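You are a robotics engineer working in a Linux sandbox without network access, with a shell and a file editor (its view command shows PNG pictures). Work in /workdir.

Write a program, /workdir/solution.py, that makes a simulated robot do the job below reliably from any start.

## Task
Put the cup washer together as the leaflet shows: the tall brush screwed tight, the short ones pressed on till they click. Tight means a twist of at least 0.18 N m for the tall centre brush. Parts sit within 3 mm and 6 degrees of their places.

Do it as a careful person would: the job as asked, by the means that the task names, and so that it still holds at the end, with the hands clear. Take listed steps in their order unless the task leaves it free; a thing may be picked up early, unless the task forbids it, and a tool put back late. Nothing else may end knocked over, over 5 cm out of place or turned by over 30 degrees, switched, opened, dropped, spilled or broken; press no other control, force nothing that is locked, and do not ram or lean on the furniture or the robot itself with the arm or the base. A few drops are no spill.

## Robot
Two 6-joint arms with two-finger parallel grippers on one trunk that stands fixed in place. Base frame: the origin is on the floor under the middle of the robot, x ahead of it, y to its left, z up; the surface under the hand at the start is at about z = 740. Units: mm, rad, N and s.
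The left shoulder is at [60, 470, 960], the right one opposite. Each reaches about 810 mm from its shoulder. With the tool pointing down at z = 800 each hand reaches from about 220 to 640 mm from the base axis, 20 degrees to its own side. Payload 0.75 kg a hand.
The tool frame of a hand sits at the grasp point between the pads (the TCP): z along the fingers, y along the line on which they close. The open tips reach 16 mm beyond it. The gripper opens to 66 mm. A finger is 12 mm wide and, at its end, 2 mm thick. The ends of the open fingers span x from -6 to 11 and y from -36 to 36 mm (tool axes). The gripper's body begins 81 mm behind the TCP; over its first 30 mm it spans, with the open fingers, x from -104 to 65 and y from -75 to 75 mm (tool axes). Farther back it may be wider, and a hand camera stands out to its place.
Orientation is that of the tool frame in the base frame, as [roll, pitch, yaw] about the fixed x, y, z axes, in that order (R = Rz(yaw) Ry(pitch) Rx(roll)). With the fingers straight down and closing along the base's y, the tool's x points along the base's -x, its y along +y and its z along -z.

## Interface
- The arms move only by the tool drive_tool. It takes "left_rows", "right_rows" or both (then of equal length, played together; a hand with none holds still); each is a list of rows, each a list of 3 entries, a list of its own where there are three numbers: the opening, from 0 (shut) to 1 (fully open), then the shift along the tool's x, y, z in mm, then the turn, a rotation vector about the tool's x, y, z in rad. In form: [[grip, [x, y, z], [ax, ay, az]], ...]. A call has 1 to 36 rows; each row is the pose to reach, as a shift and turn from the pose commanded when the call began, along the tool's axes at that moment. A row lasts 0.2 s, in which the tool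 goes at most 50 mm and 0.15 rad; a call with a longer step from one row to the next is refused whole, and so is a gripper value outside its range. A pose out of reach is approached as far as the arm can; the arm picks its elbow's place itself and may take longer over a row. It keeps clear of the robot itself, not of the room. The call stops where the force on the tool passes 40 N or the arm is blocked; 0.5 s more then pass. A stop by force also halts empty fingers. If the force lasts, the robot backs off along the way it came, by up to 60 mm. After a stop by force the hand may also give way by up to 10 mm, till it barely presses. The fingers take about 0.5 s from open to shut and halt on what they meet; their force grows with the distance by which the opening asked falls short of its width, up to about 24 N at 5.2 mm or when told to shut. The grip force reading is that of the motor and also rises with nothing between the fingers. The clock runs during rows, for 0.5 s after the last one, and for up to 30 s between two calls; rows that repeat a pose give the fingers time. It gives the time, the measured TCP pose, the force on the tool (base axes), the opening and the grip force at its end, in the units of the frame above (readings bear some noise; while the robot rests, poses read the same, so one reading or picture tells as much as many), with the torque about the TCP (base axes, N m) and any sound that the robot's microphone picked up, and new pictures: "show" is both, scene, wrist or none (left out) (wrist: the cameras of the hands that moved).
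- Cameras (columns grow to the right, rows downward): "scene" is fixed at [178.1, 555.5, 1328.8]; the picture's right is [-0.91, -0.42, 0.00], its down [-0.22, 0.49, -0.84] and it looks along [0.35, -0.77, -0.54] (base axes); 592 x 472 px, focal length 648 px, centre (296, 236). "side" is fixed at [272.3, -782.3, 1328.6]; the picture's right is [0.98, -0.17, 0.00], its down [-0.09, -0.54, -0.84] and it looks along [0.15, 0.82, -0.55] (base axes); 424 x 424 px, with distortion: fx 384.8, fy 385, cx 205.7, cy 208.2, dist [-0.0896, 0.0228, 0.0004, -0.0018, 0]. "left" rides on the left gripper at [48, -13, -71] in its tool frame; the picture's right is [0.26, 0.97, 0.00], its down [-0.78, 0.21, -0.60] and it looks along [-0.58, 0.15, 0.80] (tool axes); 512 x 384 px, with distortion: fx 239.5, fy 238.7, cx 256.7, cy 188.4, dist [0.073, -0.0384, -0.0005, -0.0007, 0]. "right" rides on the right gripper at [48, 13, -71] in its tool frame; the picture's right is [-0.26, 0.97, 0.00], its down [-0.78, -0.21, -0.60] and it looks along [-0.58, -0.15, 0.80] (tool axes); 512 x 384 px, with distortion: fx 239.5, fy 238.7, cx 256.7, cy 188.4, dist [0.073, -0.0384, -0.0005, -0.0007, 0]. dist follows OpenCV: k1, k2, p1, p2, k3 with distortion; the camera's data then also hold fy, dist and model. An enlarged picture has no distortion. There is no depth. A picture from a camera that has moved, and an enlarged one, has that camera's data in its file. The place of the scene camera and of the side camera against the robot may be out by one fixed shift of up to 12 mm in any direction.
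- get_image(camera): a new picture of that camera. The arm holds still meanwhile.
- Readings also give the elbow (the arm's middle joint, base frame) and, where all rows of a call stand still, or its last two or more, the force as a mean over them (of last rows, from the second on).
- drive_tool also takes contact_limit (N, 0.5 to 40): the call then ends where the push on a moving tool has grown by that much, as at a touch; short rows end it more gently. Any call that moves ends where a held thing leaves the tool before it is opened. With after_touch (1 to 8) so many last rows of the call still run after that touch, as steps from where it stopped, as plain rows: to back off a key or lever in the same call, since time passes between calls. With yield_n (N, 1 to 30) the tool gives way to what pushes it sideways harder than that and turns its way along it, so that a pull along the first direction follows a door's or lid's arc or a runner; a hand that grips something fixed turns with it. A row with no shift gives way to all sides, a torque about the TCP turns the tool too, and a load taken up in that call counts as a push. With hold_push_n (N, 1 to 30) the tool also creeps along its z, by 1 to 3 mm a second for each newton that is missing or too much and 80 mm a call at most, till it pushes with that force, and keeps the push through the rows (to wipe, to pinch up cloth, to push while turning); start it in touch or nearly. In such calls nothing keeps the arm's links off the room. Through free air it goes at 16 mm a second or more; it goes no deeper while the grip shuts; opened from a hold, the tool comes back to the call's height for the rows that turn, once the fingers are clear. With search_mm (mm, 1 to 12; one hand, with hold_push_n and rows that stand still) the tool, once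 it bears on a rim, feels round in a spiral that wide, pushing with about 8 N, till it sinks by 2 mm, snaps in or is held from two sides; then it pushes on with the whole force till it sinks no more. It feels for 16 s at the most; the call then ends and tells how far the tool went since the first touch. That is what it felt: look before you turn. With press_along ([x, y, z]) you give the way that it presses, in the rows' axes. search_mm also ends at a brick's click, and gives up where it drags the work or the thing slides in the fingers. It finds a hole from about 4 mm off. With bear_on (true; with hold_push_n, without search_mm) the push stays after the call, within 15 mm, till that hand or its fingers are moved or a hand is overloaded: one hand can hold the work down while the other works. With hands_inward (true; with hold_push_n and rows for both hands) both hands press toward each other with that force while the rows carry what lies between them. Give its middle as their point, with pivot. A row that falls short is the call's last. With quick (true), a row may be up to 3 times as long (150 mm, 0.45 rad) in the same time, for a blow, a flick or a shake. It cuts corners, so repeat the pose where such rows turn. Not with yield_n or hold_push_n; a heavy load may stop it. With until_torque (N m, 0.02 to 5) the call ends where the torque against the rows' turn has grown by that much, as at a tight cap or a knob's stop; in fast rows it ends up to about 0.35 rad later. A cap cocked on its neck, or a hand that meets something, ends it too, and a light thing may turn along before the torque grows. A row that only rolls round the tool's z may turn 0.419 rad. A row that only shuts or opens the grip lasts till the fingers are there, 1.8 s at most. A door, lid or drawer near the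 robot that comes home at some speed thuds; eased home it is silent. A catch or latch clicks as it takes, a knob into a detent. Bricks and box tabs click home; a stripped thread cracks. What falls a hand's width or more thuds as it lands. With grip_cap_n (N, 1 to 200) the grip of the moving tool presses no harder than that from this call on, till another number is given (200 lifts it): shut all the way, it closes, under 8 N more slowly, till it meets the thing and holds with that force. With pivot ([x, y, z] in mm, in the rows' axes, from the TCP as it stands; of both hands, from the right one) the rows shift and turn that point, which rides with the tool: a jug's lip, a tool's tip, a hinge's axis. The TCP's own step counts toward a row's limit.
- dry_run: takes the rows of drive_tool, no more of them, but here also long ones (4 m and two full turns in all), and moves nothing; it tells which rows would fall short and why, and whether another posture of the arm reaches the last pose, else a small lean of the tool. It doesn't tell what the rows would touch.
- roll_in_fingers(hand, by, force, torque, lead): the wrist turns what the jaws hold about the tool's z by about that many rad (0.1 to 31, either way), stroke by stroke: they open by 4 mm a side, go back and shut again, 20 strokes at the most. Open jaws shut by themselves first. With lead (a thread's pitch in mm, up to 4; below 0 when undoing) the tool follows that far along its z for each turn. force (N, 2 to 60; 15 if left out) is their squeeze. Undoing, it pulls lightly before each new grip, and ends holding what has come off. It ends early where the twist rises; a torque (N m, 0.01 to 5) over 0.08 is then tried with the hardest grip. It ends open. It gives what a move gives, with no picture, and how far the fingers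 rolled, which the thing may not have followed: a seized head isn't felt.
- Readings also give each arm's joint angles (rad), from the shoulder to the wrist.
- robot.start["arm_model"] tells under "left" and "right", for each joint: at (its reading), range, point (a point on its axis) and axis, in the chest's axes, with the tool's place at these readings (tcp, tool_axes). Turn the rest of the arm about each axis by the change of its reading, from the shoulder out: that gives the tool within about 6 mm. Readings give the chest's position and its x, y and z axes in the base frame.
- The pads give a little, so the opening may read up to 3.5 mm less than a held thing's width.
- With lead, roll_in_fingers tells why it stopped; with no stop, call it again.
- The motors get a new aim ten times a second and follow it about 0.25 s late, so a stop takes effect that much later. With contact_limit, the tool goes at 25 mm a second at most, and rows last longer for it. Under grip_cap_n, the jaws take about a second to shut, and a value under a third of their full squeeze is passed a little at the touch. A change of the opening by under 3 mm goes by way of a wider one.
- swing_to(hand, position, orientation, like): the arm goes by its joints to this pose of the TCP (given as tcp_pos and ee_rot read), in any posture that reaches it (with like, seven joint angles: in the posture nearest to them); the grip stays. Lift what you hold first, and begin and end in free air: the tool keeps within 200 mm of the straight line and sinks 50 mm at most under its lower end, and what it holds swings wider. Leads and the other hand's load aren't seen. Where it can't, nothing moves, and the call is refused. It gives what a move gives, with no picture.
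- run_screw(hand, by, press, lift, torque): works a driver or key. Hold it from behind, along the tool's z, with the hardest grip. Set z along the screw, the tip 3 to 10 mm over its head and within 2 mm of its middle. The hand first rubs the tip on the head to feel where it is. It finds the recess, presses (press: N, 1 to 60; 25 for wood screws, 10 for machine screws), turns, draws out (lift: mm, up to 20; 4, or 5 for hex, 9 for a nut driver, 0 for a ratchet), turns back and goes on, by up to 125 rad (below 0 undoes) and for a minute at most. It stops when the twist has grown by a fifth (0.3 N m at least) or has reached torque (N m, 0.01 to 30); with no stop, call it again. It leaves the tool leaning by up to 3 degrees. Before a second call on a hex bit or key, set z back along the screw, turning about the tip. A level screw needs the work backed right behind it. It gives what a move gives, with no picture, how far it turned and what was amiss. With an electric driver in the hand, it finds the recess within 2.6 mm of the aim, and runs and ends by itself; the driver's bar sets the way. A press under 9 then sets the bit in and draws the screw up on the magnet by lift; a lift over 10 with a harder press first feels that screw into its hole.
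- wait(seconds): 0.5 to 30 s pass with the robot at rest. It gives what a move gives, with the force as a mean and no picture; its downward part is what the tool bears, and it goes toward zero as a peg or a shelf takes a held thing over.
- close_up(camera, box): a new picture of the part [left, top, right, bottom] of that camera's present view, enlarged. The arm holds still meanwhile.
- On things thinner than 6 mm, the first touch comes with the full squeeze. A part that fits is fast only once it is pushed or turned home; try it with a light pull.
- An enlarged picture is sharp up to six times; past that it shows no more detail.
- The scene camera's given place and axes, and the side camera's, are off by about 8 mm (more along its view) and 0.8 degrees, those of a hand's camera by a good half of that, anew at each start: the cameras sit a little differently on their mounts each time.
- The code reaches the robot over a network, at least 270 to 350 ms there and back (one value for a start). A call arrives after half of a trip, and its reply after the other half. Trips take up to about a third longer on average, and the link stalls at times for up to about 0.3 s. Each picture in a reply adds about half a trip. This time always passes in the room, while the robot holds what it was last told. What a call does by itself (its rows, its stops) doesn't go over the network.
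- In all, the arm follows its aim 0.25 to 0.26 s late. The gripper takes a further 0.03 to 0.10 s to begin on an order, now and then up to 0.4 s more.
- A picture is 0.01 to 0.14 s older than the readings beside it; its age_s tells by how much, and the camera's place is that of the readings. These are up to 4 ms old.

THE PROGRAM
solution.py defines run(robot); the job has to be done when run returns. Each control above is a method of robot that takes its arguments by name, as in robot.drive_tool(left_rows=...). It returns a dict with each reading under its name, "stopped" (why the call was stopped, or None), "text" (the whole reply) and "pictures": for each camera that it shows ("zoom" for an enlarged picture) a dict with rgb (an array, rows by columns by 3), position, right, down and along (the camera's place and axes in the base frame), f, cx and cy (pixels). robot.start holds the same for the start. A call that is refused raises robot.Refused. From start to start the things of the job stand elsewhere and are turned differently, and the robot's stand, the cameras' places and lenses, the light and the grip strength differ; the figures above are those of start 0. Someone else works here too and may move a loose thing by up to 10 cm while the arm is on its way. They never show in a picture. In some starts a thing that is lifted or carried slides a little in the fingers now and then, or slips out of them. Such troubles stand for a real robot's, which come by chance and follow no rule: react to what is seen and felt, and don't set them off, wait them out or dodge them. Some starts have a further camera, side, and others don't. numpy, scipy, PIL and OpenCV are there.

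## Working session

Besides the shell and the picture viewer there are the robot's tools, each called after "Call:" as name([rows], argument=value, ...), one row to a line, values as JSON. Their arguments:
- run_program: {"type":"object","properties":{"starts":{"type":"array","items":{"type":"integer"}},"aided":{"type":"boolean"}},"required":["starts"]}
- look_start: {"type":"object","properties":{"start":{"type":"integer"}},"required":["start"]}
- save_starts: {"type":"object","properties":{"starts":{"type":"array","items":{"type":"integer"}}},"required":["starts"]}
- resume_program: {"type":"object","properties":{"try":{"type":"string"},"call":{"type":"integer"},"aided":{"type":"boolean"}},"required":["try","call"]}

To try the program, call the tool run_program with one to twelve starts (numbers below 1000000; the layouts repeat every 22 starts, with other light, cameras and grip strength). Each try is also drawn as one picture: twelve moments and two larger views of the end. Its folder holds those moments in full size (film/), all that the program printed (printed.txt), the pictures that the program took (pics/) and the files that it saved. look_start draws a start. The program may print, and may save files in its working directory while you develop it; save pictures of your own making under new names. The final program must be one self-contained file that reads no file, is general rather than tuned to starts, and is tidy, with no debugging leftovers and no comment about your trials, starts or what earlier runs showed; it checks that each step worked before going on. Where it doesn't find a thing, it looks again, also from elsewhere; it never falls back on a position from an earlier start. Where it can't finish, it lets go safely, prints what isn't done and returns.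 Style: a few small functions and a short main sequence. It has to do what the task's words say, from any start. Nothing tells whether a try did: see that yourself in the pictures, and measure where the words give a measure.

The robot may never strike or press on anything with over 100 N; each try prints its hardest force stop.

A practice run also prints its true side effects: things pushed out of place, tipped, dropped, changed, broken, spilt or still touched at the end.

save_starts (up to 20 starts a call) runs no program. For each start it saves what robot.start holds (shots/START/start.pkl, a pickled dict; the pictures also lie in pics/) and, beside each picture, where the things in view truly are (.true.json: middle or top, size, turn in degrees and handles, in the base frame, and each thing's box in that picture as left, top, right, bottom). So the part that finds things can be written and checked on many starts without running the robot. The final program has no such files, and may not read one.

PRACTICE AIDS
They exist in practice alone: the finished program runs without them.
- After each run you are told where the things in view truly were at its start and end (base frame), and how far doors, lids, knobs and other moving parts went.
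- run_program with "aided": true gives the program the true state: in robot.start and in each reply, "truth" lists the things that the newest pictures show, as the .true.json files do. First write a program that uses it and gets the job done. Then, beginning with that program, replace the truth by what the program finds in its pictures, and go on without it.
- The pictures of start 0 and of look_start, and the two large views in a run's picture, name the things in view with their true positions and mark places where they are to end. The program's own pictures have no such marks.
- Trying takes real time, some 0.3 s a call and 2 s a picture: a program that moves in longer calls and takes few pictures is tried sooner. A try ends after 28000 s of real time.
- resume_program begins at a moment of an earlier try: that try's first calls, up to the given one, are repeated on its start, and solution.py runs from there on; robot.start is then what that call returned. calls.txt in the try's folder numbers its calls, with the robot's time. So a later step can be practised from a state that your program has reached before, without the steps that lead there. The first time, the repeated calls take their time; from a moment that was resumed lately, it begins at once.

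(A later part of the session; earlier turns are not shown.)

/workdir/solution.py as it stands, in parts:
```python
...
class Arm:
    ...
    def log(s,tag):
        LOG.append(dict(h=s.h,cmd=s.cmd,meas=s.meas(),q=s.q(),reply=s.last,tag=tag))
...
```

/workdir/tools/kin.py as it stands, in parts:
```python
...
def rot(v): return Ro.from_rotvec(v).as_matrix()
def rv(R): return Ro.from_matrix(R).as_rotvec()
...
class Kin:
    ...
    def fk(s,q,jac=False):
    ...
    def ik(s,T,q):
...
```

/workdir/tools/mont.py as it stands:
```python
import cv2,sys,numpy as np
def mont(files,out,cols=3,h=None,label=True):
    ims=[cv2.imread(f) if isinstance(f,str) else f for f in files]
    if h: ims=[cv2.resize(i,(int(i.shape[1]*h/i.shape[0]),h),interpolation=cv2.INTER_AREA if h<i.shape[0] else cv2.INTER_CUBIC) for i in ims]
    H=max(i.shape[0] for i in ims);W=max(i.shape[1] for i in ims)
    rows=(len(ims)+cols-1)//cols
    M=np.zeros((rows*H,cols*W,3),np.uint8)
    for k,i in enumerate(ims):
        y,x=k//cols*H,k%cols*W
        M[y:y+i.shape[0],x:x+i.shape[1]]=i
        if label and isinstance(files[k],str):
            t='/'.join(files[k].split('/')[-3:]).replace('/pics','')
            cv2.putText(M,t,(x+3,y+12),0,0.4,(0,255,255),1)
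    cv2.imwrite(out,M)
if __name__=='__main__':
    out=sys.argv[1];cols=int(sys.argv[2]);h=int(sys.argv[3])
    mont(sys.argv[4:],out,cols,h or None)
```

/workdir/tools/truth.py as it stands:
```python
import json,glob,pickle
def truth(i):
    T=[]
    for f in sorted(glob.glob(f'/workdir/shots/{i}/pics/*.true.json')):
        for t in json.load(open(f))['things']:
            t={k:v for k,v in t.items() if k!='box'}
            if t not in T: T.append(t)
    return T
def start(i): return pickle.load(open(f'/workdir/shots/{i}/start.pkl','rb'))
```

Call:
run_program(starts=[12,2,5], aided=true)

```text
start 12: the program ran to its end; ended at 435 s after 306 calls; force stops 0; side effects: none; picture: runs/004_start12/film.png
truly, at the start (base frame, mm): cup washer foot middle [535.0, -15.0, 759.0], turned -90.0 degrees; splash pan middle [368.0, -139.0, 749.0], turned -81.0 degrees; tie ring middle [358.0, 35.0, 746.0], turned -45.0 degrees; tall centre brush middle [460.0, 160.0, 821.0], turned 90.0 degrees; short side brush middle [318.0, 160.0, 806.0], turned 90.0 degrees; short side brush middle [386.0, 160.0, 806.0], turned 90.0 degrees; short side brush middle [534.0, 160.0, 806.0], turned 90.0 degrees; short side brush middle [602.0, 160.0, 806.0], turned 90.0 degrees; noodle box middle [385.0, -300.0, 757.0], turned -2.0 degrees; brush rack middle [460.0, 160.0, 750.0], turned -90.0 degrees; mustard tub middle [535.0, -300.0, 760.0], turned -90.0 degrees; broth pack middle [365.0, -395.0, 772.0], turned -84.0 degrees; kimchi jar middle [500.0, -390.0, 770.0], turned -90.0 degrees; cup washer leaflet middle [741.0, -25.0, 873.0], turned -91.0 degrees
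truly, at the end (base frame, mm): cup washer foot middle [535.0, -15.0, 759.0], turned -90.0 degrees; splash pan middle [368.0, -139.0, 749.0], turned -81.0 degrees; tie ring middle [358.0, 35.0, 746.0], turned -45.0 degrees; tall centre brush middle [460.0, 160.0, 821.0], turned 90.0 degrees; short side brush middle [318.0, 160.0, 806.0], turned 90.0 degrees; short side brush middle [386.0, 160.0, 806.0], turned 90.0 degrees; short side brush middle [534.0, 160.0, 806.0], turned 90.0 degrees; short side brush middle [602.0, 160.0, 806.0], turned 90.0 degrees; broth pack middle [365.0, -395.0, 772.0], turned -84.0 degrees; brown carton left bottom flap middle [360.0, -540.0, 748.0], turned to 0.0 degrees (shut 90.0, open 0.0); brown carton front bottom flap middle [356.0, -575.0, 742.0], turned to 0.0 degrees (shut 90.0, open 0.0); brown carton left wall middle [450.0, -540.0, 748.0], turned to 2.0 degrees (shut 90.0, open 0.0); brown carton middle [450.0, -575.0, 742.0], turned -90.0 degrees; kimchi jar middle [500.0, -390.0, 770.0], turned -90.0 degrees; noodle box middle [385.0, -300.0, 757.0], turned -2.0 degrees; brown carton back bottom flap middle [356.0, -725.0, 751.0], turned to 0.0 degrees (shut 90.0, open 0.0)
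truly, parts that move: brown carton left bottom flap turns from 90 (shut) to 0 (open) degrees: 0 at the start, 0 to 0 on the way, 0 at the end; brown carton front bottom flap turns from 90 (shut) to 0 (open) degrees: 0 at the start, 0 to 0 on the way, 0 at the end; brown carton left wall turns from 90 (shut) to 0 (open) degrees: 2 at the start, 2 to 2 on the way, 2 at the end; brown carton left top flap turns from 90 (shut) to 0 (open) degrees: 0 at the start, 0 to 0 on the way, 0 at the end; brown carton back bottom flap turns from 90 (shut) to 0 (open) degrees: 0 at the start, 0 to 0 on the way, 0 at the end
t: 5.9
left_tcp_pos: [301.4, 469.8, 1055.0]
left_ee_rot: [3.14, -0.019, -3.138]
left_force: [7.1, -1.9, 3.6]
left_wrist_torque: [0.09, 0.24, 0.05]
left_width: 65.9
left_finger_force: 0.1
left_joint angles: [0.002, -0.375, 0.0, 1.967, -0.002, 1.571, 0.005]
left_elbow: [6.0, 468.9, 1261.8]
right_tcp_pos: [302.6, -468.6, 1054.7]
right_ee_rot: [3.141, -0.024, -3.14]
right_force: [8.5, 1.4, 3.9]
right_wrist_torque: [0.11, 0.21, -0.04]
right_width: 66.0
right_finger_force: 0.1
right_joint angles: [0.005, -0.368, 0.0, 1.962, 0.0, 1.573, 0.002]
right_elbow: [8.0, -469.7, 1263.0]
chest position: [-0.1, 0.0, 960.0]
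chest axes: [[1.0, -0.0001, 0.0], [0.0001, 1.0, 0.0], [0.0, 0.0, 1.0]]

start 2: the program ran to its end; ended at 443 s after 306 calls; force stops 0; side effects: none; picture: runs/004_start2/film.png
truly, at the start (base frame, mm): cup washer foot middle [485.0, -15.0, 759.0], turned -90.0 degrees; splash pan middle [337.0, -162.0, 749.0], turned -87.0 degrees; tie ring middle [308.0, 35.0, 746.0], turned -45.0 degrees; tall centre brush middle [410.0, 160.0, 821.0], turned 90.0 degrees; short side brush middle [223.0, 168.0, 798.0], turned 101.0 degrees; short side brush middle [335.0, 205.0, 798.0], turned -97.0 degrees; short side brush middle [504.0, 200.0, 798.0], turned -123.0 degrees; short side brush middle [559.0, 113.0, 798.0], turned -93.0 degrees; brush rack middle [410.0, 160.0, 750.0], turned -90.0 degrees; noodle box middle [335.0, -300.0, 757.0], turned -2.0 degrees
truly, at the end (base frame, mm): cup washer foot middle [485.0, -15.0, 759.0], turned -90.0 degrees; splash pan middle [337.0, -162.0, 749.0], turned -87.0 degrees; tie ring middle [308.0, 35.0, 746.0], turned -45.0 degrees; tall centre brush middle [410.0, 160.0, 821.0], turned 90.0 degrees; short side brush middle [223.0, 168.0, 798.0], turned 101.0 degrees; short side brush middle [335.0, 205.0, 798.0], turned -97.0 degrees; short side brush middle [504.0, 200.0, 798.0], turned -123.0 degrees; short side brush middle [559.0, 113.0, 798.0], turned -93.0 degrees; broth pack middle [315.0, -395.0, 772.0], turned -84.0 degrees; brown carton left bottom flap middle [310.0, -540.0, 748.0], turned to 0.0 degrees (shut 90.0, open 0.0); brown carton front bottom flap middle [306.0, -575.0, 742.0], turned to 0.0 degrees (shut 90.0, open 0.0); brown carton left wall middle [400.0, -540.0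, 748.0], turned to 2.0 degrees (shut 90.0, open 0.0); brown carton middle [400.0, -575.0, 742.0], turned -90.0 degrees; kimchi jar middle [450.0, -390.0, 770.0], turned -90.0 degrees; noodle box middle [335.0, -300.0, 757.0], turned -2.0 degrees; brown carton left top flap middle [490.0, -540.0, 748.0], turned to 0.0 degrees (shut 90.0, open 0.0)
truly, parts that move: brown carton left bottom flap turns from 90 (shut) to 0 (open) degrees: 0 at the start, 0 to 0 on the way, 0 at the end; brown carton left wall turns from 90 (shut) to 0 (open) degrees: 2 at the start, 2 to 2 on the way, 2 at the end; brown carton front bottom flap turns from 90 (shut) to 0 (open) degrees: 0 at the start, 0 to 0 on the way, 0 at the end; brown carton left top flap turns from 90 (shut) to 0 (open) degrees: 0 at the start, 0 to 0 on the way, 0 at the end
t: 6.0
left_tcp_pos: [301.7, 469.4, 1055.0]
left_ee_rot: [3.14, -0.021, 3.138]
left_force: [7.8, -1.3, 3.8]
left_wrist_torque: [0.01, 0.25, 0.01]
left_width: 66.0
left_finger_force: 0.1
left_joint angles: [0.003, -0.372, 0.0, 1.965, -0.002, 1.573, 0.0]
left_elbow: [3.3, 471.6, 1258.2]
right_tcp_pos: [302.0, -468.8, 1055.4]
right_ee_rot: [3.14, -0.026, -3.14]
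right_force: [8.5, 1.2, 4.6]
right_wrist_torque: [-0.02, 0.3, -0.03]
right_width: 65.8
right_finger_force: 0.0
right_joint angles: [0.003, -0.368, 0.0, 1.96, 0.002, 1.578, 0.002]
right_elbow: [9.0, -467.5, 1264.5]
chest position: [0.1, 0.1, 960.1]
chest axes: [[1.0, -0.0001, 0.0], [0.0001, 1.0, 0.0], [0.0, 0.0, 1.0]]

start 5: the program ran to its end; ended at 462 s after 306 calls; force stops 0; side effects: none; picture: runs/004_start5/film.png
truly, at the start (base frame, mm): cup washer foot middle [535.0, 35.0, 759.0], turned -90.0 degrees; splash pan middle [363.0, -96.0, 749.0], turned -77.0 degrees; tie ring middle [358.0, 85.0, 746.0], turned -45.0 degrees; tall centre brush middle [460.0, 210.0, 821.0], turned 90.0 degrees; short side brush middle [278.0, 232.0, 798.0], turned 132.0 degrees; short side brush middle [386.0, 210.0, 806.0], turned 90.0 degrees; short side brush middle [529.0, 185.0, 806.0], turned -66.0 degrees; short side brush middle [609.0, 184.0, 806.0], turned 65.0 degrees; brush rack middle [460.0, 210.0, 750.0], turned -90.0 degrees; noodle box middle [385.0, -250.0, 757.0], turned -2.0 degrees; mustard tub middle [535.0, -250.0, 760.0], turned -90.0 degrees; broth pack middle [365.0, -345.0, 772.0], turned -84.0 degrees; kimchi jar middle [500.0, -340.0, 770.0], turned -90.0 degrees; cup washer leaflet middle [745.0, 15.0, 873.0], turned -90.0 degrees
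truly, at the end (base frame, mm): cup washer foot middle [535.0, 35.0, 759.0], turned -90.0 degrees; splash pan middle [363.0, -96.0, 749.0], turned -77.0 degrees; tie ring middle [358.0, 85.0, 746.0], turned -45.0 degrees; tall centre brush middle [460.0, 210.0, 821.0], turned 90.0 degrees; short side brush middle [278.0, 232.0, 798.0], turned 132.0 degrees; short side brush middle [386.0, 210.0, 806.0], turned 90.0 degrees; short side brush middle [529.0, 185.0, 806.0], turned -66.0 degrees; short side brush middle [609.0, 184.0, 806.0], turned 65.0 degrees; brown carton left bottom flap middle [360.0, -490.0, 748.0], turned to 0.0 degrees (shut 90.0, open 0.0); brown carton front bottom flap middle [356.0, -525.0, 742.0], turned to 0.0 degrees (shut 90.0, open 0.0); brown carton back bottom flap middle [356.0, -675.0, 751.0], turned to 0.0 degrees (shut 90.0, open 0.0); brown carton left wall middle [450.0, -490.0, 748.0], turned to 2.0 degrees (shut 90.0, open 0.0); broth pack middle [365.0, -345.0, 772.0], turned -84.0 degrees; brown carton back wall middle [450.0, -675.0, 751.0], turned to 178.0 degrees (shut 90.0, open 0.0); brown carton left top flap middle [540.0, -490.0, 748.0], turned to 0.0 degrees (shut 90.0, open 0.0); brown carton front top flap middle [544.0, -525.0, 742.0], turned to 0.0 degrees (shut 90.0, open 0.0)
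truly, parts that move: brown carton left bottom flap turns from 90 (shut) to 0 (open) degrees: 0 at the start, 0 to 0 on the way, 0 at the end; brown carton front bottom flap turns from 90 (shut) to 0 (open) degrees: 0 at the start, 0 to 0 on the way, 0 at the end; brown carton left wall turns from 90 (shut) to 0 (open) degrees: 2 at the start, 2 to 2 on the way, 2 at the end; brown carton back bottom flap turns from 90 (shut) to 0 (open) degrees: 0 at the start, 0 to 0 on the way, 0 at the end; brown carton left top flap turns from 90 (shut) to 0 (open) degrees: 0 at the start, 0 to 0 on the way, 0 at the end; brown carton back wall turns from 90 (shut) to 0 (open) degrees: 178 at the start, 178 to 178 on the way, 178 at the end; brown carton front top flap turns from 90 (shut) to 0 (open) degrees: 0 at the start, 0 to 0 on the way, 0 at the end
t: 6.9
left_tcp_pos: [301.2, 469.0, 1054.7]
left_ee_rot: [-3.141, -0.024, -3.136]
left_force: [8.9, -0.6, 4.2]
left_wrist_torque: [-0.04, 0.25, 0.02]
left_width: 65.9
left_finger_force: 0.1
left_joint angles: [0.003, -0.374, 0.0, 1.967, 0.0, 1.573, 0.007]
left_elbow: [4.0, 470.5, 1261.6]
right_tcp_pos: [302.1, -469.7, 1054.8]
right_ee_rot: [-3.14, -0.025, -3.138]
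right_force: [9.5, 1.2, 3.2]
right_wrist_torque: [-0.05, 0.24, 0.0]
right_width: 66.0
right_finger_force: 0.0
right_joint angles: [0.003, -0.37, 0.0, 1.963, -0.002, 1.573, 0.0]
right_elbow: [8.9, -467.8, 1264.1]
chest position: [-0.1, -0.0, 960.0]
chest axes: [[1.0, -0.0001, 0.0], [0.0001, 1.0, 0.0], [0.0, 0.0, 1.0]]
```

```bash
cd /workdir; cat > tools/plot.py <<'EOF'
import cv2,numpy as np
COL=[(200,0,0),(0,0,220),(0,150,0),(0,140,220),(180,0,180),(150,150,0),(0,0,0)]
def plot(series,title='',W=440,H=300,line=False):
    im=np.full((H,W,3),255,np.uint8)
    X=np.concatenate([np.asarray(s[0],float) for s in series]);Y=np.concatenate([np.asarray(s[1],float) for s in series])
    x0,x1,y0,y1=np.nanmin(X),np.nanmax(X)+1e-9,np.nanmin(Y),np.nanmax(Y)+1e-9
    f=lambda x,y:(int(45+(x-x0)/(x1-x0)*(W-55)),int(H-20-(y-y0)/(y1-y0)*(H-40)))
    def ticks(a,b):
        st=10**np.floor(np.log10((b-a)/3));st*=[m for m in(1,2,5,10) if (b-a)/(st*m)<8][0]
        return np.arange(np.ceil(a/st),b/st)*st
    for t in ticks(x0,x1): cv2.line(im,f(t,y0),f(t,y1),(220,)*3);cv2.putText(im,'%g'%round(t,6),(f(t,y0)[0]-10,H-5),0,.35,(0,0,0))
    for t in ticks(y0,y1): cv2.line(im,f(x0,t),f(x1,t),(220,)*3);cv2.putText(im,'%g'%round(t,6),(2,f(x0,t)[1]+3),0,.35,(0,0,0))
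    for k,s in enumerate(series):
        P=[f(x,y) for x,y in zip(s[0],s[1]) if np.isfinite(x+y)]
        for p in P: cv2.circle(im,p,2,COL[k%7],-1)
        if line and len(P)>1: cv2.polylines(im,[np.array(P)],False,COL[k%7])
    cv2.putText(im,title,(50,12),0,.45,(0,0,0))
    return im
EOF
cat > tmp/sysid.py <<'EOF'
import pickle,sys
sys.path.insert(0,'tools')
from kin import *;from plot import plot;from mont import mont
D=[]
for st in (12,2,5):
    s,L=pickle.load(open(f'runs/004_start{st}/log.pkl','rb'))
    for h in('left','right'):
        k=Kin(s,h);l=[e for e in L if e['h']==h and e['tag']!='pic'][1:]
        T,J=k.fk(np.zeros(6),True)
        if st==12: print(k.A,k.P,T)
        E=np.array([k.fk(e['q'])[:3,3]-e['meas'][:3,3] for e in l]);print('fk',E.mean(0),E.std(0))
        q=np.array([k.ik(e['meas'],e['q']) for e in l]);qc=np.array([k.ik(e['cmd'],e['q']) for e in l])
        tau=np.array([k.fk(e['q'],True)[1].T@np.r_[np.array(e['reply'][h+'_force'])/1000,e['reply'][h+'_wrist_torque']] for e in l])
        D.append((q,qc,tau,[e['tag'] for e in l]))
        for i,e in enumerate(l):
            if e['tag']=='wait' and st==12: print('wait',(q[i-1]-qc[i-1])*1000,(q[i]-qc[i])*1000)
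pickle.dump(D,open('tmp/sysid.pkl','wb'))
ims=[]
for j in range(6): ims.append(plot([(np.clip(qc[1:,j]-q[:-1,j],-.08,.08)*1000,(q-qc)[1:,j]*1000) for q,qc,_,_ in D],f'j{j} err vs (cmd - prev q)'))
for j in range(6): ims.append(plot([((q-qc)[1:,j]*1000,t[1:,j]) for q,qc,t,_ in D],f'j{j} tau vs err'))
mont(ims,'tmp/a.png',3)
EOF
python tmp/sysid.py
```

```text
[[ 0.  0. -1.]
 [ 0.  1.  0.]
 [ 0.  1.  0.]
 [ 0.  0. -1.]
 [ 0.  1.  0.]
 [ 0. -0. -1.]] [[  59.9   470.    912.  ]
 [  59.9   470.    960.  ]
 [ 119.41  469.99 1259.97]
 [ 119.33  470.   1459.97]
 [ 119.39  469.96 1559.99]
 [ 119.39  469.94 1664.7 ]] [[   1.      0.     -0.    119.31]
 [  -0.      1.     -0.    470.  ]
 [   0.      0.      1.   1759.71]
 [   0.      0.      0.      1.  ]]
fk [-0.11  0.04  0.  ] [0.34 0.24 0.34]
wait [-4.38 43.01 -3.15  5.33  2.76  1.26] [-3.41 40.48  1.53  4.38 -0.25  1.33]
wait [ 2.82 41.05  5.42  0.72 -8.35  1.55] [ 0.79 37.87  9.54  1.34 -7.15  1.65]
wait [-1.94  1.62 26.68  2.42 -2.99 -1.46] [-1.94  4.48 20.75  4.53 -3.53 -2.2 ]
wait [ 6.52 34.63 -2.84 -6.74  4.12  7.32] [ 4.41 31.13  1.73 -7.34  3.89  7.41]
[[ 0.  0.  1.]
 [-0.  1.  0.]
 [-0.  1.  0.]
 [ 0.  0.  1.]
 [-0.  1.  0.]
 [-0. -0.  1.]] [[  59.9  -470.    911.9 ]
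 [  59.9  -470.    960.  ]
 [ 119.48 -469.99 1259.99]
 [ 119.47 -469.99 1459.92]
 [ 119.47 -470.01 1559.95]
 [ 119.45 -469.97 1664.66]] [[   1.     -0.     -0.    119.37]
 [   0.      1.     -0.   -470.03]
 [   0.      0.      1.   1759.67]
 [   0.      0.      0.      1.  ]]
fk [-0.06 -0.01  0.01] [0.26 0.27 0.32]Traceback (most recent call last):
  File "/workdir/tmp/sysid.py", line 12, in <module>
    q=np.array([k.ik(e['meas'],e['q']) for e in l]);qc=np.array([k.ik(e['cmd'],e['q']) for e in l])
ValueError: setting an array element with a sequence. The requested array has an inhomogeneous shape after 1 dimensions. The detected shape was (128,) + inhomogeneous part.
```

View /workdir/tmp/a.png

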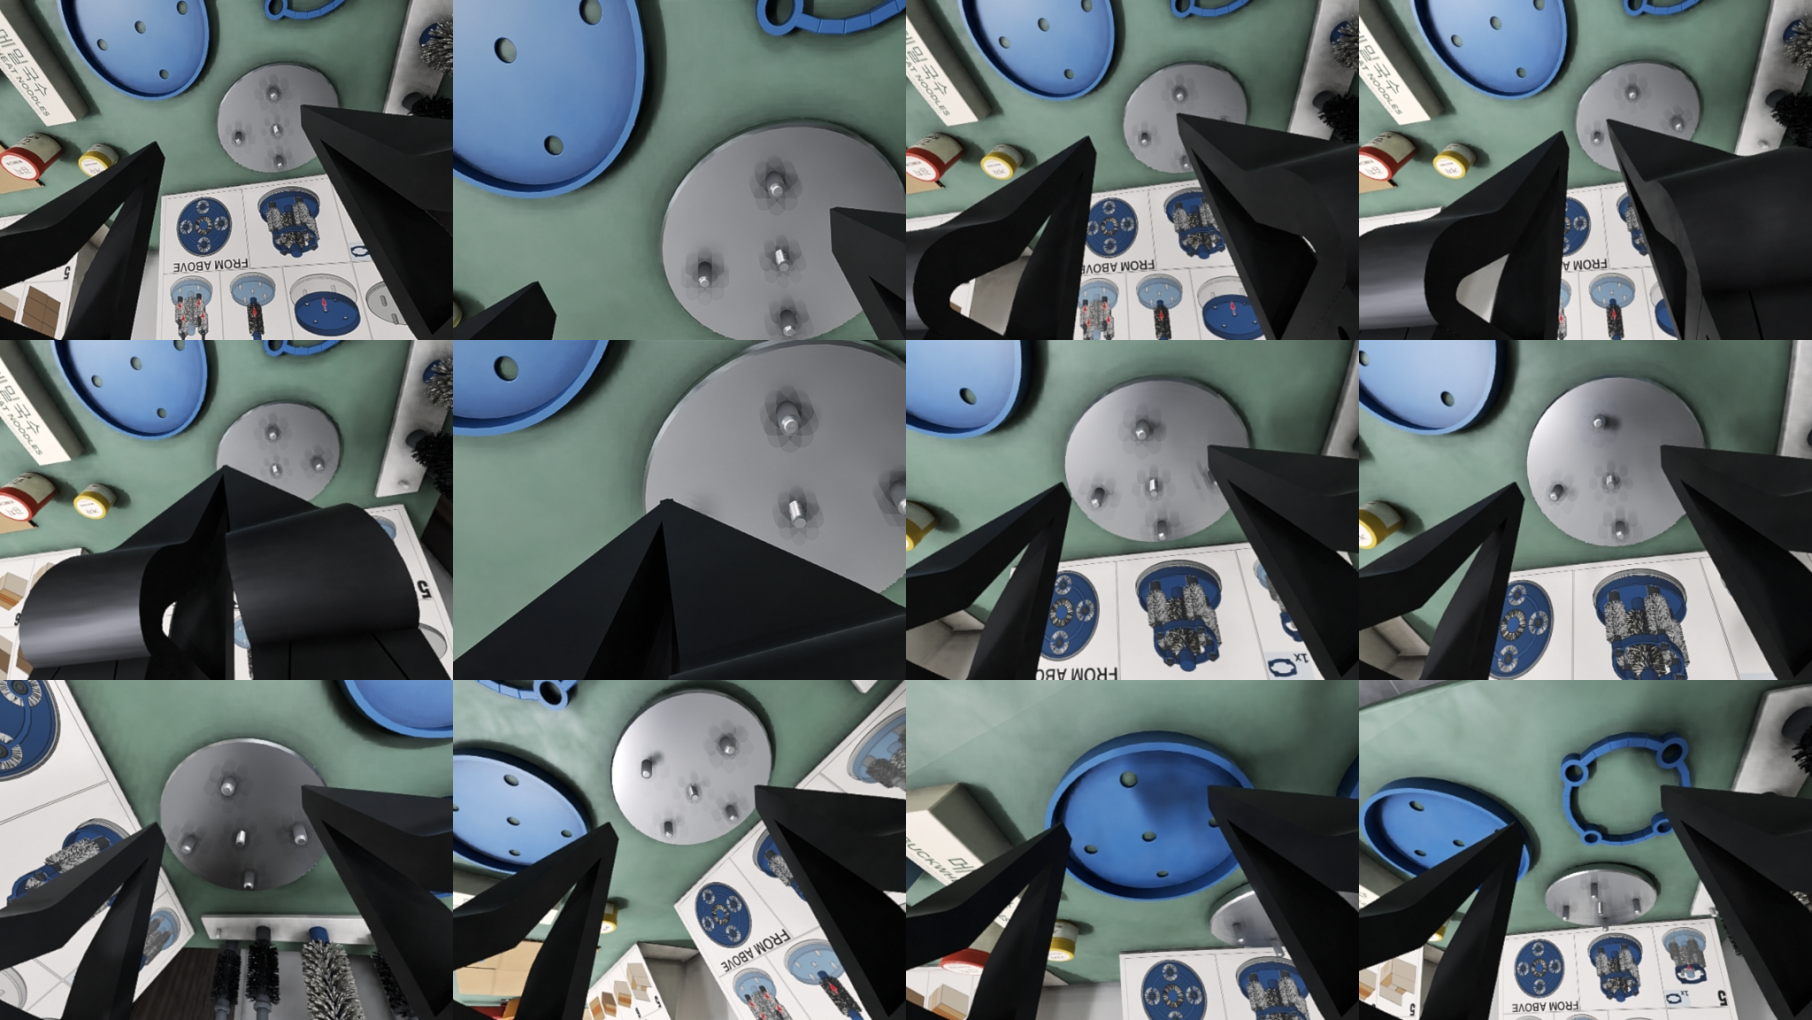

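```bash
cd /workdir; rm tmp/a.png; cat >> tools/kin.py <<'EOF'
def _ik(s,T,q):
    sg=s.ax[0,2];w=T[:3,3]-199.7*T[:3,2]-s.pt[1]
    q1=np.arctan2(w[1],w[0]);r=np.hypot(w[0],w[1]);d=np.linalg.norm(w);a=np.hypot(59.5,300);b=300;off=np.arctan2(59.5,300)
    c=(d*d-a*a-b*b)/(2*a*b)
    if abs(c)>1: return None
    e=np.arccos(c);q2=np.arctan2(r,w[2])-np.arctan2(b*np.sin(e),a+b*c)-off;q3=e+off
    M=(rot([0,0,q1])@rot([0,q2+q3,0])).T@T[:3,:3]
    x=Ro.from_matrix(M).as_euler('ZYZ')
    return np.array([sg*q1,q2,q3,sg*x[0],x[1],sg*x[2]])
Kin.ik=_ik
EOF
sed -i 's/if st==12: print(k.A,k.P,T)//; s/and st==12: print/and 0: print/' tmp/sysid.py;  sed -i 's/(q-qc)\[1:,j\]/np.clip(q-qc,-.03,.06)[1:,j]/' tmp/sysid.py; python tmp/sysid.py
```

```text
fk [-0.11  0.04  0.  ] [0.34 0.24 0.34]
fk [-0.06 -0.01  0.01] [0.26 0.27 0.32]Traceback (most recent call last):
  File "/workdir/tmp/sysid.py", line 12, in <module>
    q=np.array([k.ik(e['meas'],e['q']) for e in l]);qc=np.array([k.ik(e['cmd'],e['q']) for e in l])
ValueError: setting an array element with a sequence. The requested array has an inhomogeneous shape after 1 dimensions. The detected shape was (128,) + inhomogeneous part.
```

View /workdir/tmp/a.png

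```text
The path /workdir/tmp/a.png does not exist. Please provide a valid path.
```

```bash
cd /workdir; python - <<'EOF'
import pickle,sys
sys.path.insert(0,'tools')
from kin import *
from truth import *
for st in (0,1,2,3,4,5,6,7):
    s=start(st)
    for h in('left','right'):
        k=Kin(s,h);T,J=k.fk(np.zeros(6),True)
        print(st,h,k.P[1:,[0,2]].ravel(),T[:3,3],rv(T[:3,:3]),k.A[:,2])
s,L=pickle.load(open(f'runs/004_start2/log.pkl','rb'))
k=Kin(s,'left')
for e in L:
    if e['h']=='left' and (k.ik(e['meas'],0) is None or k.ik(e['cmd'],0) is None): print(e['tag'],e['q'],e['cmd'][:3,3],e['meas'][:3,3],e['reply']['stopped'])
print({l for e in L for l in e['reply']['text'].split('\n') if not l.startswith(('t:','left_','right_','chest','left joints','right joints'))})
EOF
```

```text
0 left [  60.    959.9   119.51 1259.89  119.57 1459.91  119.51 1559.96  119.51 1664.77] [ 119.46  470.   1759.78] [-0. -0. -0.] [-1.  0.  0. -1. -0. -1.]
0 right [  60.    959.9   119.58 1259.91  119.55 1459.84  119.59 1559.84  119.56 1664.55] [ 119.49 -469.96 1759.56] [ 0. -0.  0.] [ 1.  0. -0.  1. -0.  1.]
1 left [  60.1   960.    119.65 1260.02  119.7  1460.05  119.67 1559.96  119.67 1664.67] [ 119.53  469.94 1759.67] [-0. -0. -0.] [-1.  0.  0. -1. -0. -1.]
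1 right [  60.1   960.    119.64 1260.06  119.63 1460.01  119.63 1560.01  119.61 1664.82] [ 119.55 -470.15 1759.84] [-0. -0.  0.] [ 1.  0.  0.  1. -0.  1.]
2 left [  60.1   960.1   119.67 1260.11  119.72 1460.05  119.69 1560.07  119.7  1664.78] [ 119.61  470.11 1759.79] [ 0. -0. -0.] [-1.  0. -0. -1. -0. -1.]
2 right [  60.1   960.1   119.65 1260.05  119.59 1460.11  119.59 1560.02  119.55 1664.73] [ 119.38 -469.85 1759.74] [-0. -0.  0.] [ 1.  0. -0.  1. -0.  1.]
3 left [  60.    960.3   119.53 1260.33  119.56 1460.34  119.58 1560.33  119.59 1665.06] [ 119.54  470.12 1759.99] [ 0. -0. -0.] [-1.  0. -0. -1. -0. -1.]
3 right [  60.    960.3   119.55 1260.29  119.54 1460.31  119.53 1560.25  119.5  1664.95] [ 119.49 -469.95 1759.96] [ 0. -0.  0.] [ 1.  0. -0.  1. -0.  1.]
4 left [  59.9   960.1   119.4  1260.15  119.42 1460.16  119.44 1560.13  119.39 1664.83] [ 119.31  470.1  1759.84] [ 0. -0. -0.] [-1.  0. -0. -1.  0. -1.]
4 right [  59.9   960.1   119.44 1260.12  119.51 1460.15  119.44 1560.13  119.49 1664.94] [ 119.37 -469.88 1759.85] [ 0. -0.  0.] [ 1.  0.  0.  1. -0.  1.]
5 left [  59.9   960.    119.4  1260.    119.37 1460.    119.4  1560.01  119.37 1664.71] [ 119.26  469.96 1759.72] [ 0. -0. -0.] [-1.  0.  0. -1. -0. -1.]
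5 right [  59.9   960.    119.44 1259.98  119.43 1459.99  119.48 1560.06  119.5  1664.77] [ 119.5  -470.03 1759.78] [ 0. -0.  0.] [1. 0. 0. 1. 0. 1.]
6 left [  59.9   960.    119.49 1260.02  119.54 1459.96  119.57 1560.01  119.63 1664.72] [ 119.58  470.05 1759.72] [-0. -0. -0.] [-1.  0.  0. -1. -0. -1.]
6 right [  59.9   960.    119.49 1260.02  119.48 1460.    119.52 1560.    119.47 1664.71] [ 119.44 -470.01 1759.71] [ 0. -0.  0.] [ 1.  0. -0.  1.  0.  1.]
7 left [  60.1   959.9   119.67 1259.88  119.58 1459.85  119.58 1559.85  119.59 1664.55] [ 119.48  469.78 1759.56] [ 0. -0. -0.] [-1.  0.  0. -1.  0. -1.]
7 right [  60.1   959.9   119.7  1259.88  119.71 1459.89  119.71 1559.85  119.68 1664.55] [ 119.63 -470.24 1759.56] [-0. -0.  0.] [ 1.  0.  0.  1. -0.  1.]
{'right hand out of reach, approached as far as the arm can: row 13 (row 13: the arm is stretched; short by 30.0 mm and 0.0 rad)'}
```

```bash
cd /workdir; python - <<'EOF'
import re
s=open('tmp/sysid.py').read()
s=s.replace("        T,J=k.fk(np.zeros(6),True)\n","        bad=[i for i,e in enumerate(l) if 'reach' in e['reply']['text'] or k.ik(e['cmd'],0) is None]\n        if bad: print(st,h,bad,l[bad[0]]['q'],l[bad[0]]['cmd'][:3,3]);l=l[:bad[0]]\n")
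open('tmp/sysid.py','w').write(s)
EOF
python tmp/sysid.py
```

```text
fk [-0.11  0.04  0.  ] [0.34 0.24 0.34]
12 right [1, 126] [ 1.03  0.96  0.25 -0.    1.97  1.02] [ 350.   35. 1000.]
fk [-0.13 -0.19  0.04] [0. 0. 0.]
fk [0.04 0.15 0.11] [0.31 0.25 0.31]
2 right [1, 126] [1.02 0.94 0.26 0.   1.96 1.02] [ 350.   35. 1000.]
fk [0.19 0.09 0.06] [0. 0. 0.]
fk [-0.07 -0.02 -0.02] [0.32 0.29 0.34]
5 right [1, 126] [1.03 0.91 0.31 0.01 1.94 1.03] [ 350.   85. 1000.]
fk [-0.05 -0.01  0.04] [0. 0. 0.]
```

View /workdir/tmp/a.png

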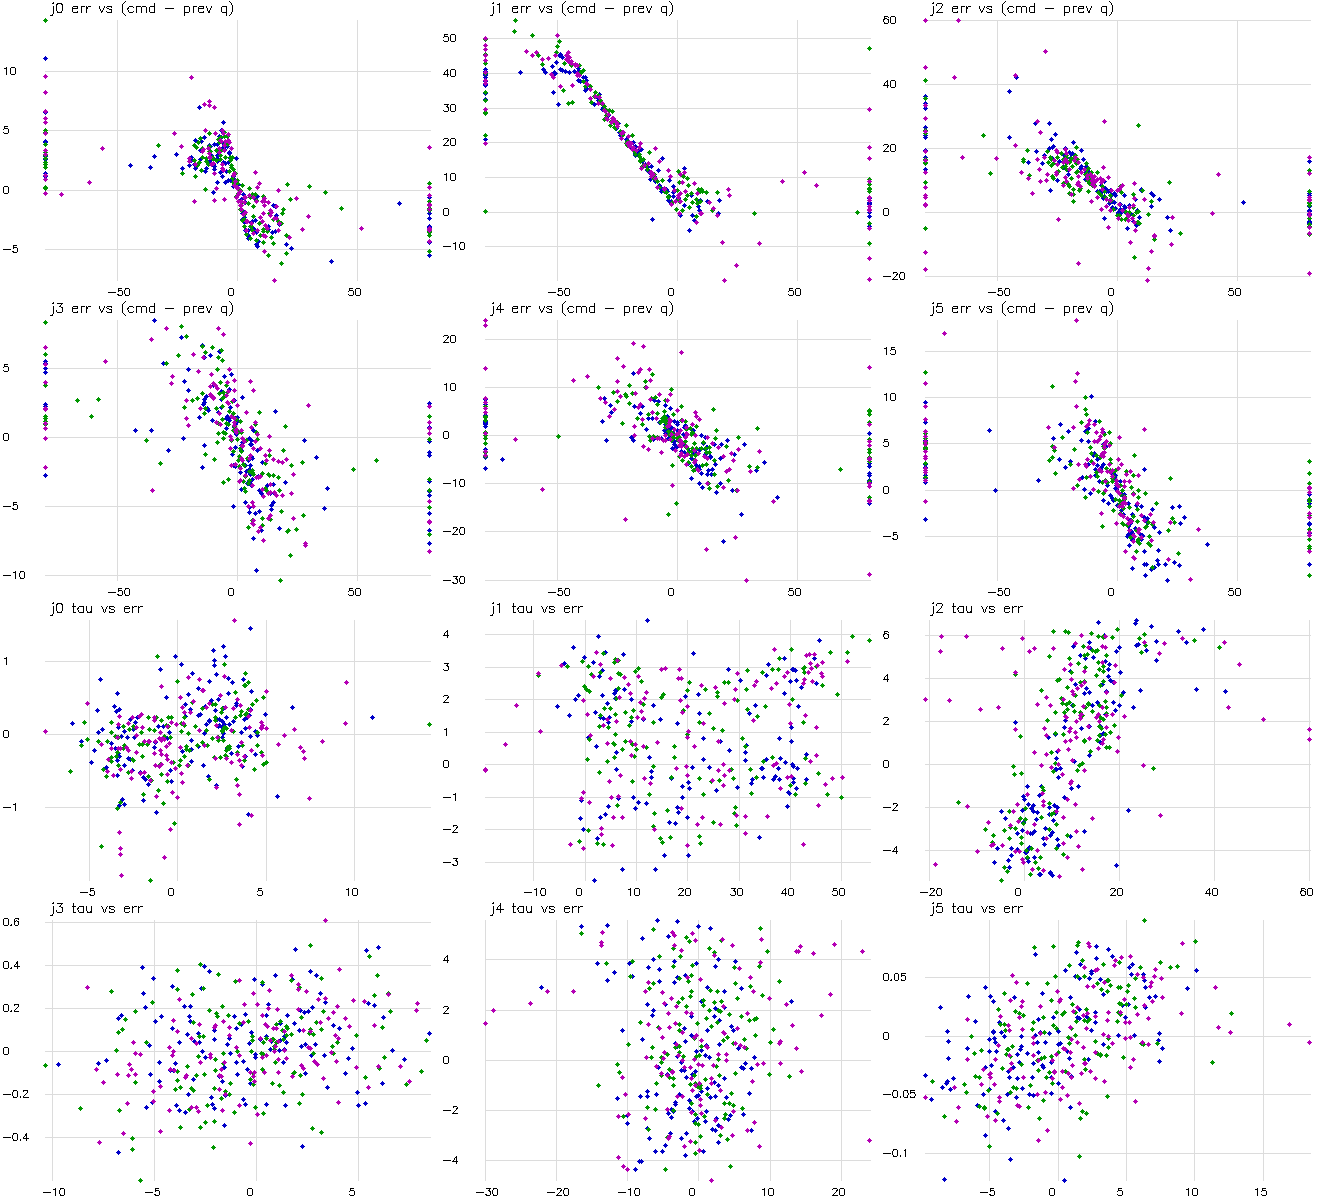

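```bash
cd /workdir
python - <<'EOF'
import sys;sys.path.insert(0,'tools')
from truth import *;import numpy as np,cv2
from plot import plot;from mont import mont
ims=[]
for i in range(0,20):
    s=start(i)
    im=cv2.GaussianBlur(s['pictures']['right']['rgb'].astype(np.float32),(0,0),1)+3
    ok=im.max(2)>25
    l=np.log(im);u=(l[...,2]-l[...,0])[ok];v=(l[...,1]-(l[...,0]+l[...,2])/2)[ok]
    H=np.histogram2d(-v,u,(200,400),[[-.5,.3],[-1,2]])[0]
    H=cv2.applyColorMap((np.log1p(H)/6*255).clip(0,255).astype(np.uint8),cv2.COLORMAP_JET)
    for x in(0,.5,1): cv2.line(H,(int((x+1)/3*400),0),(int((x+1)/3*400),200),(255,255,255))
    for y in(0,.2): cv2.line(H,(0,int((.5-y)/.8*200)),(400,int((.5-y)/.8*200)),(255,255,255))
    ims.append(H)
mont(ims,'tmp/a.png',4,160)
EOF
```

```text
(no output)
```

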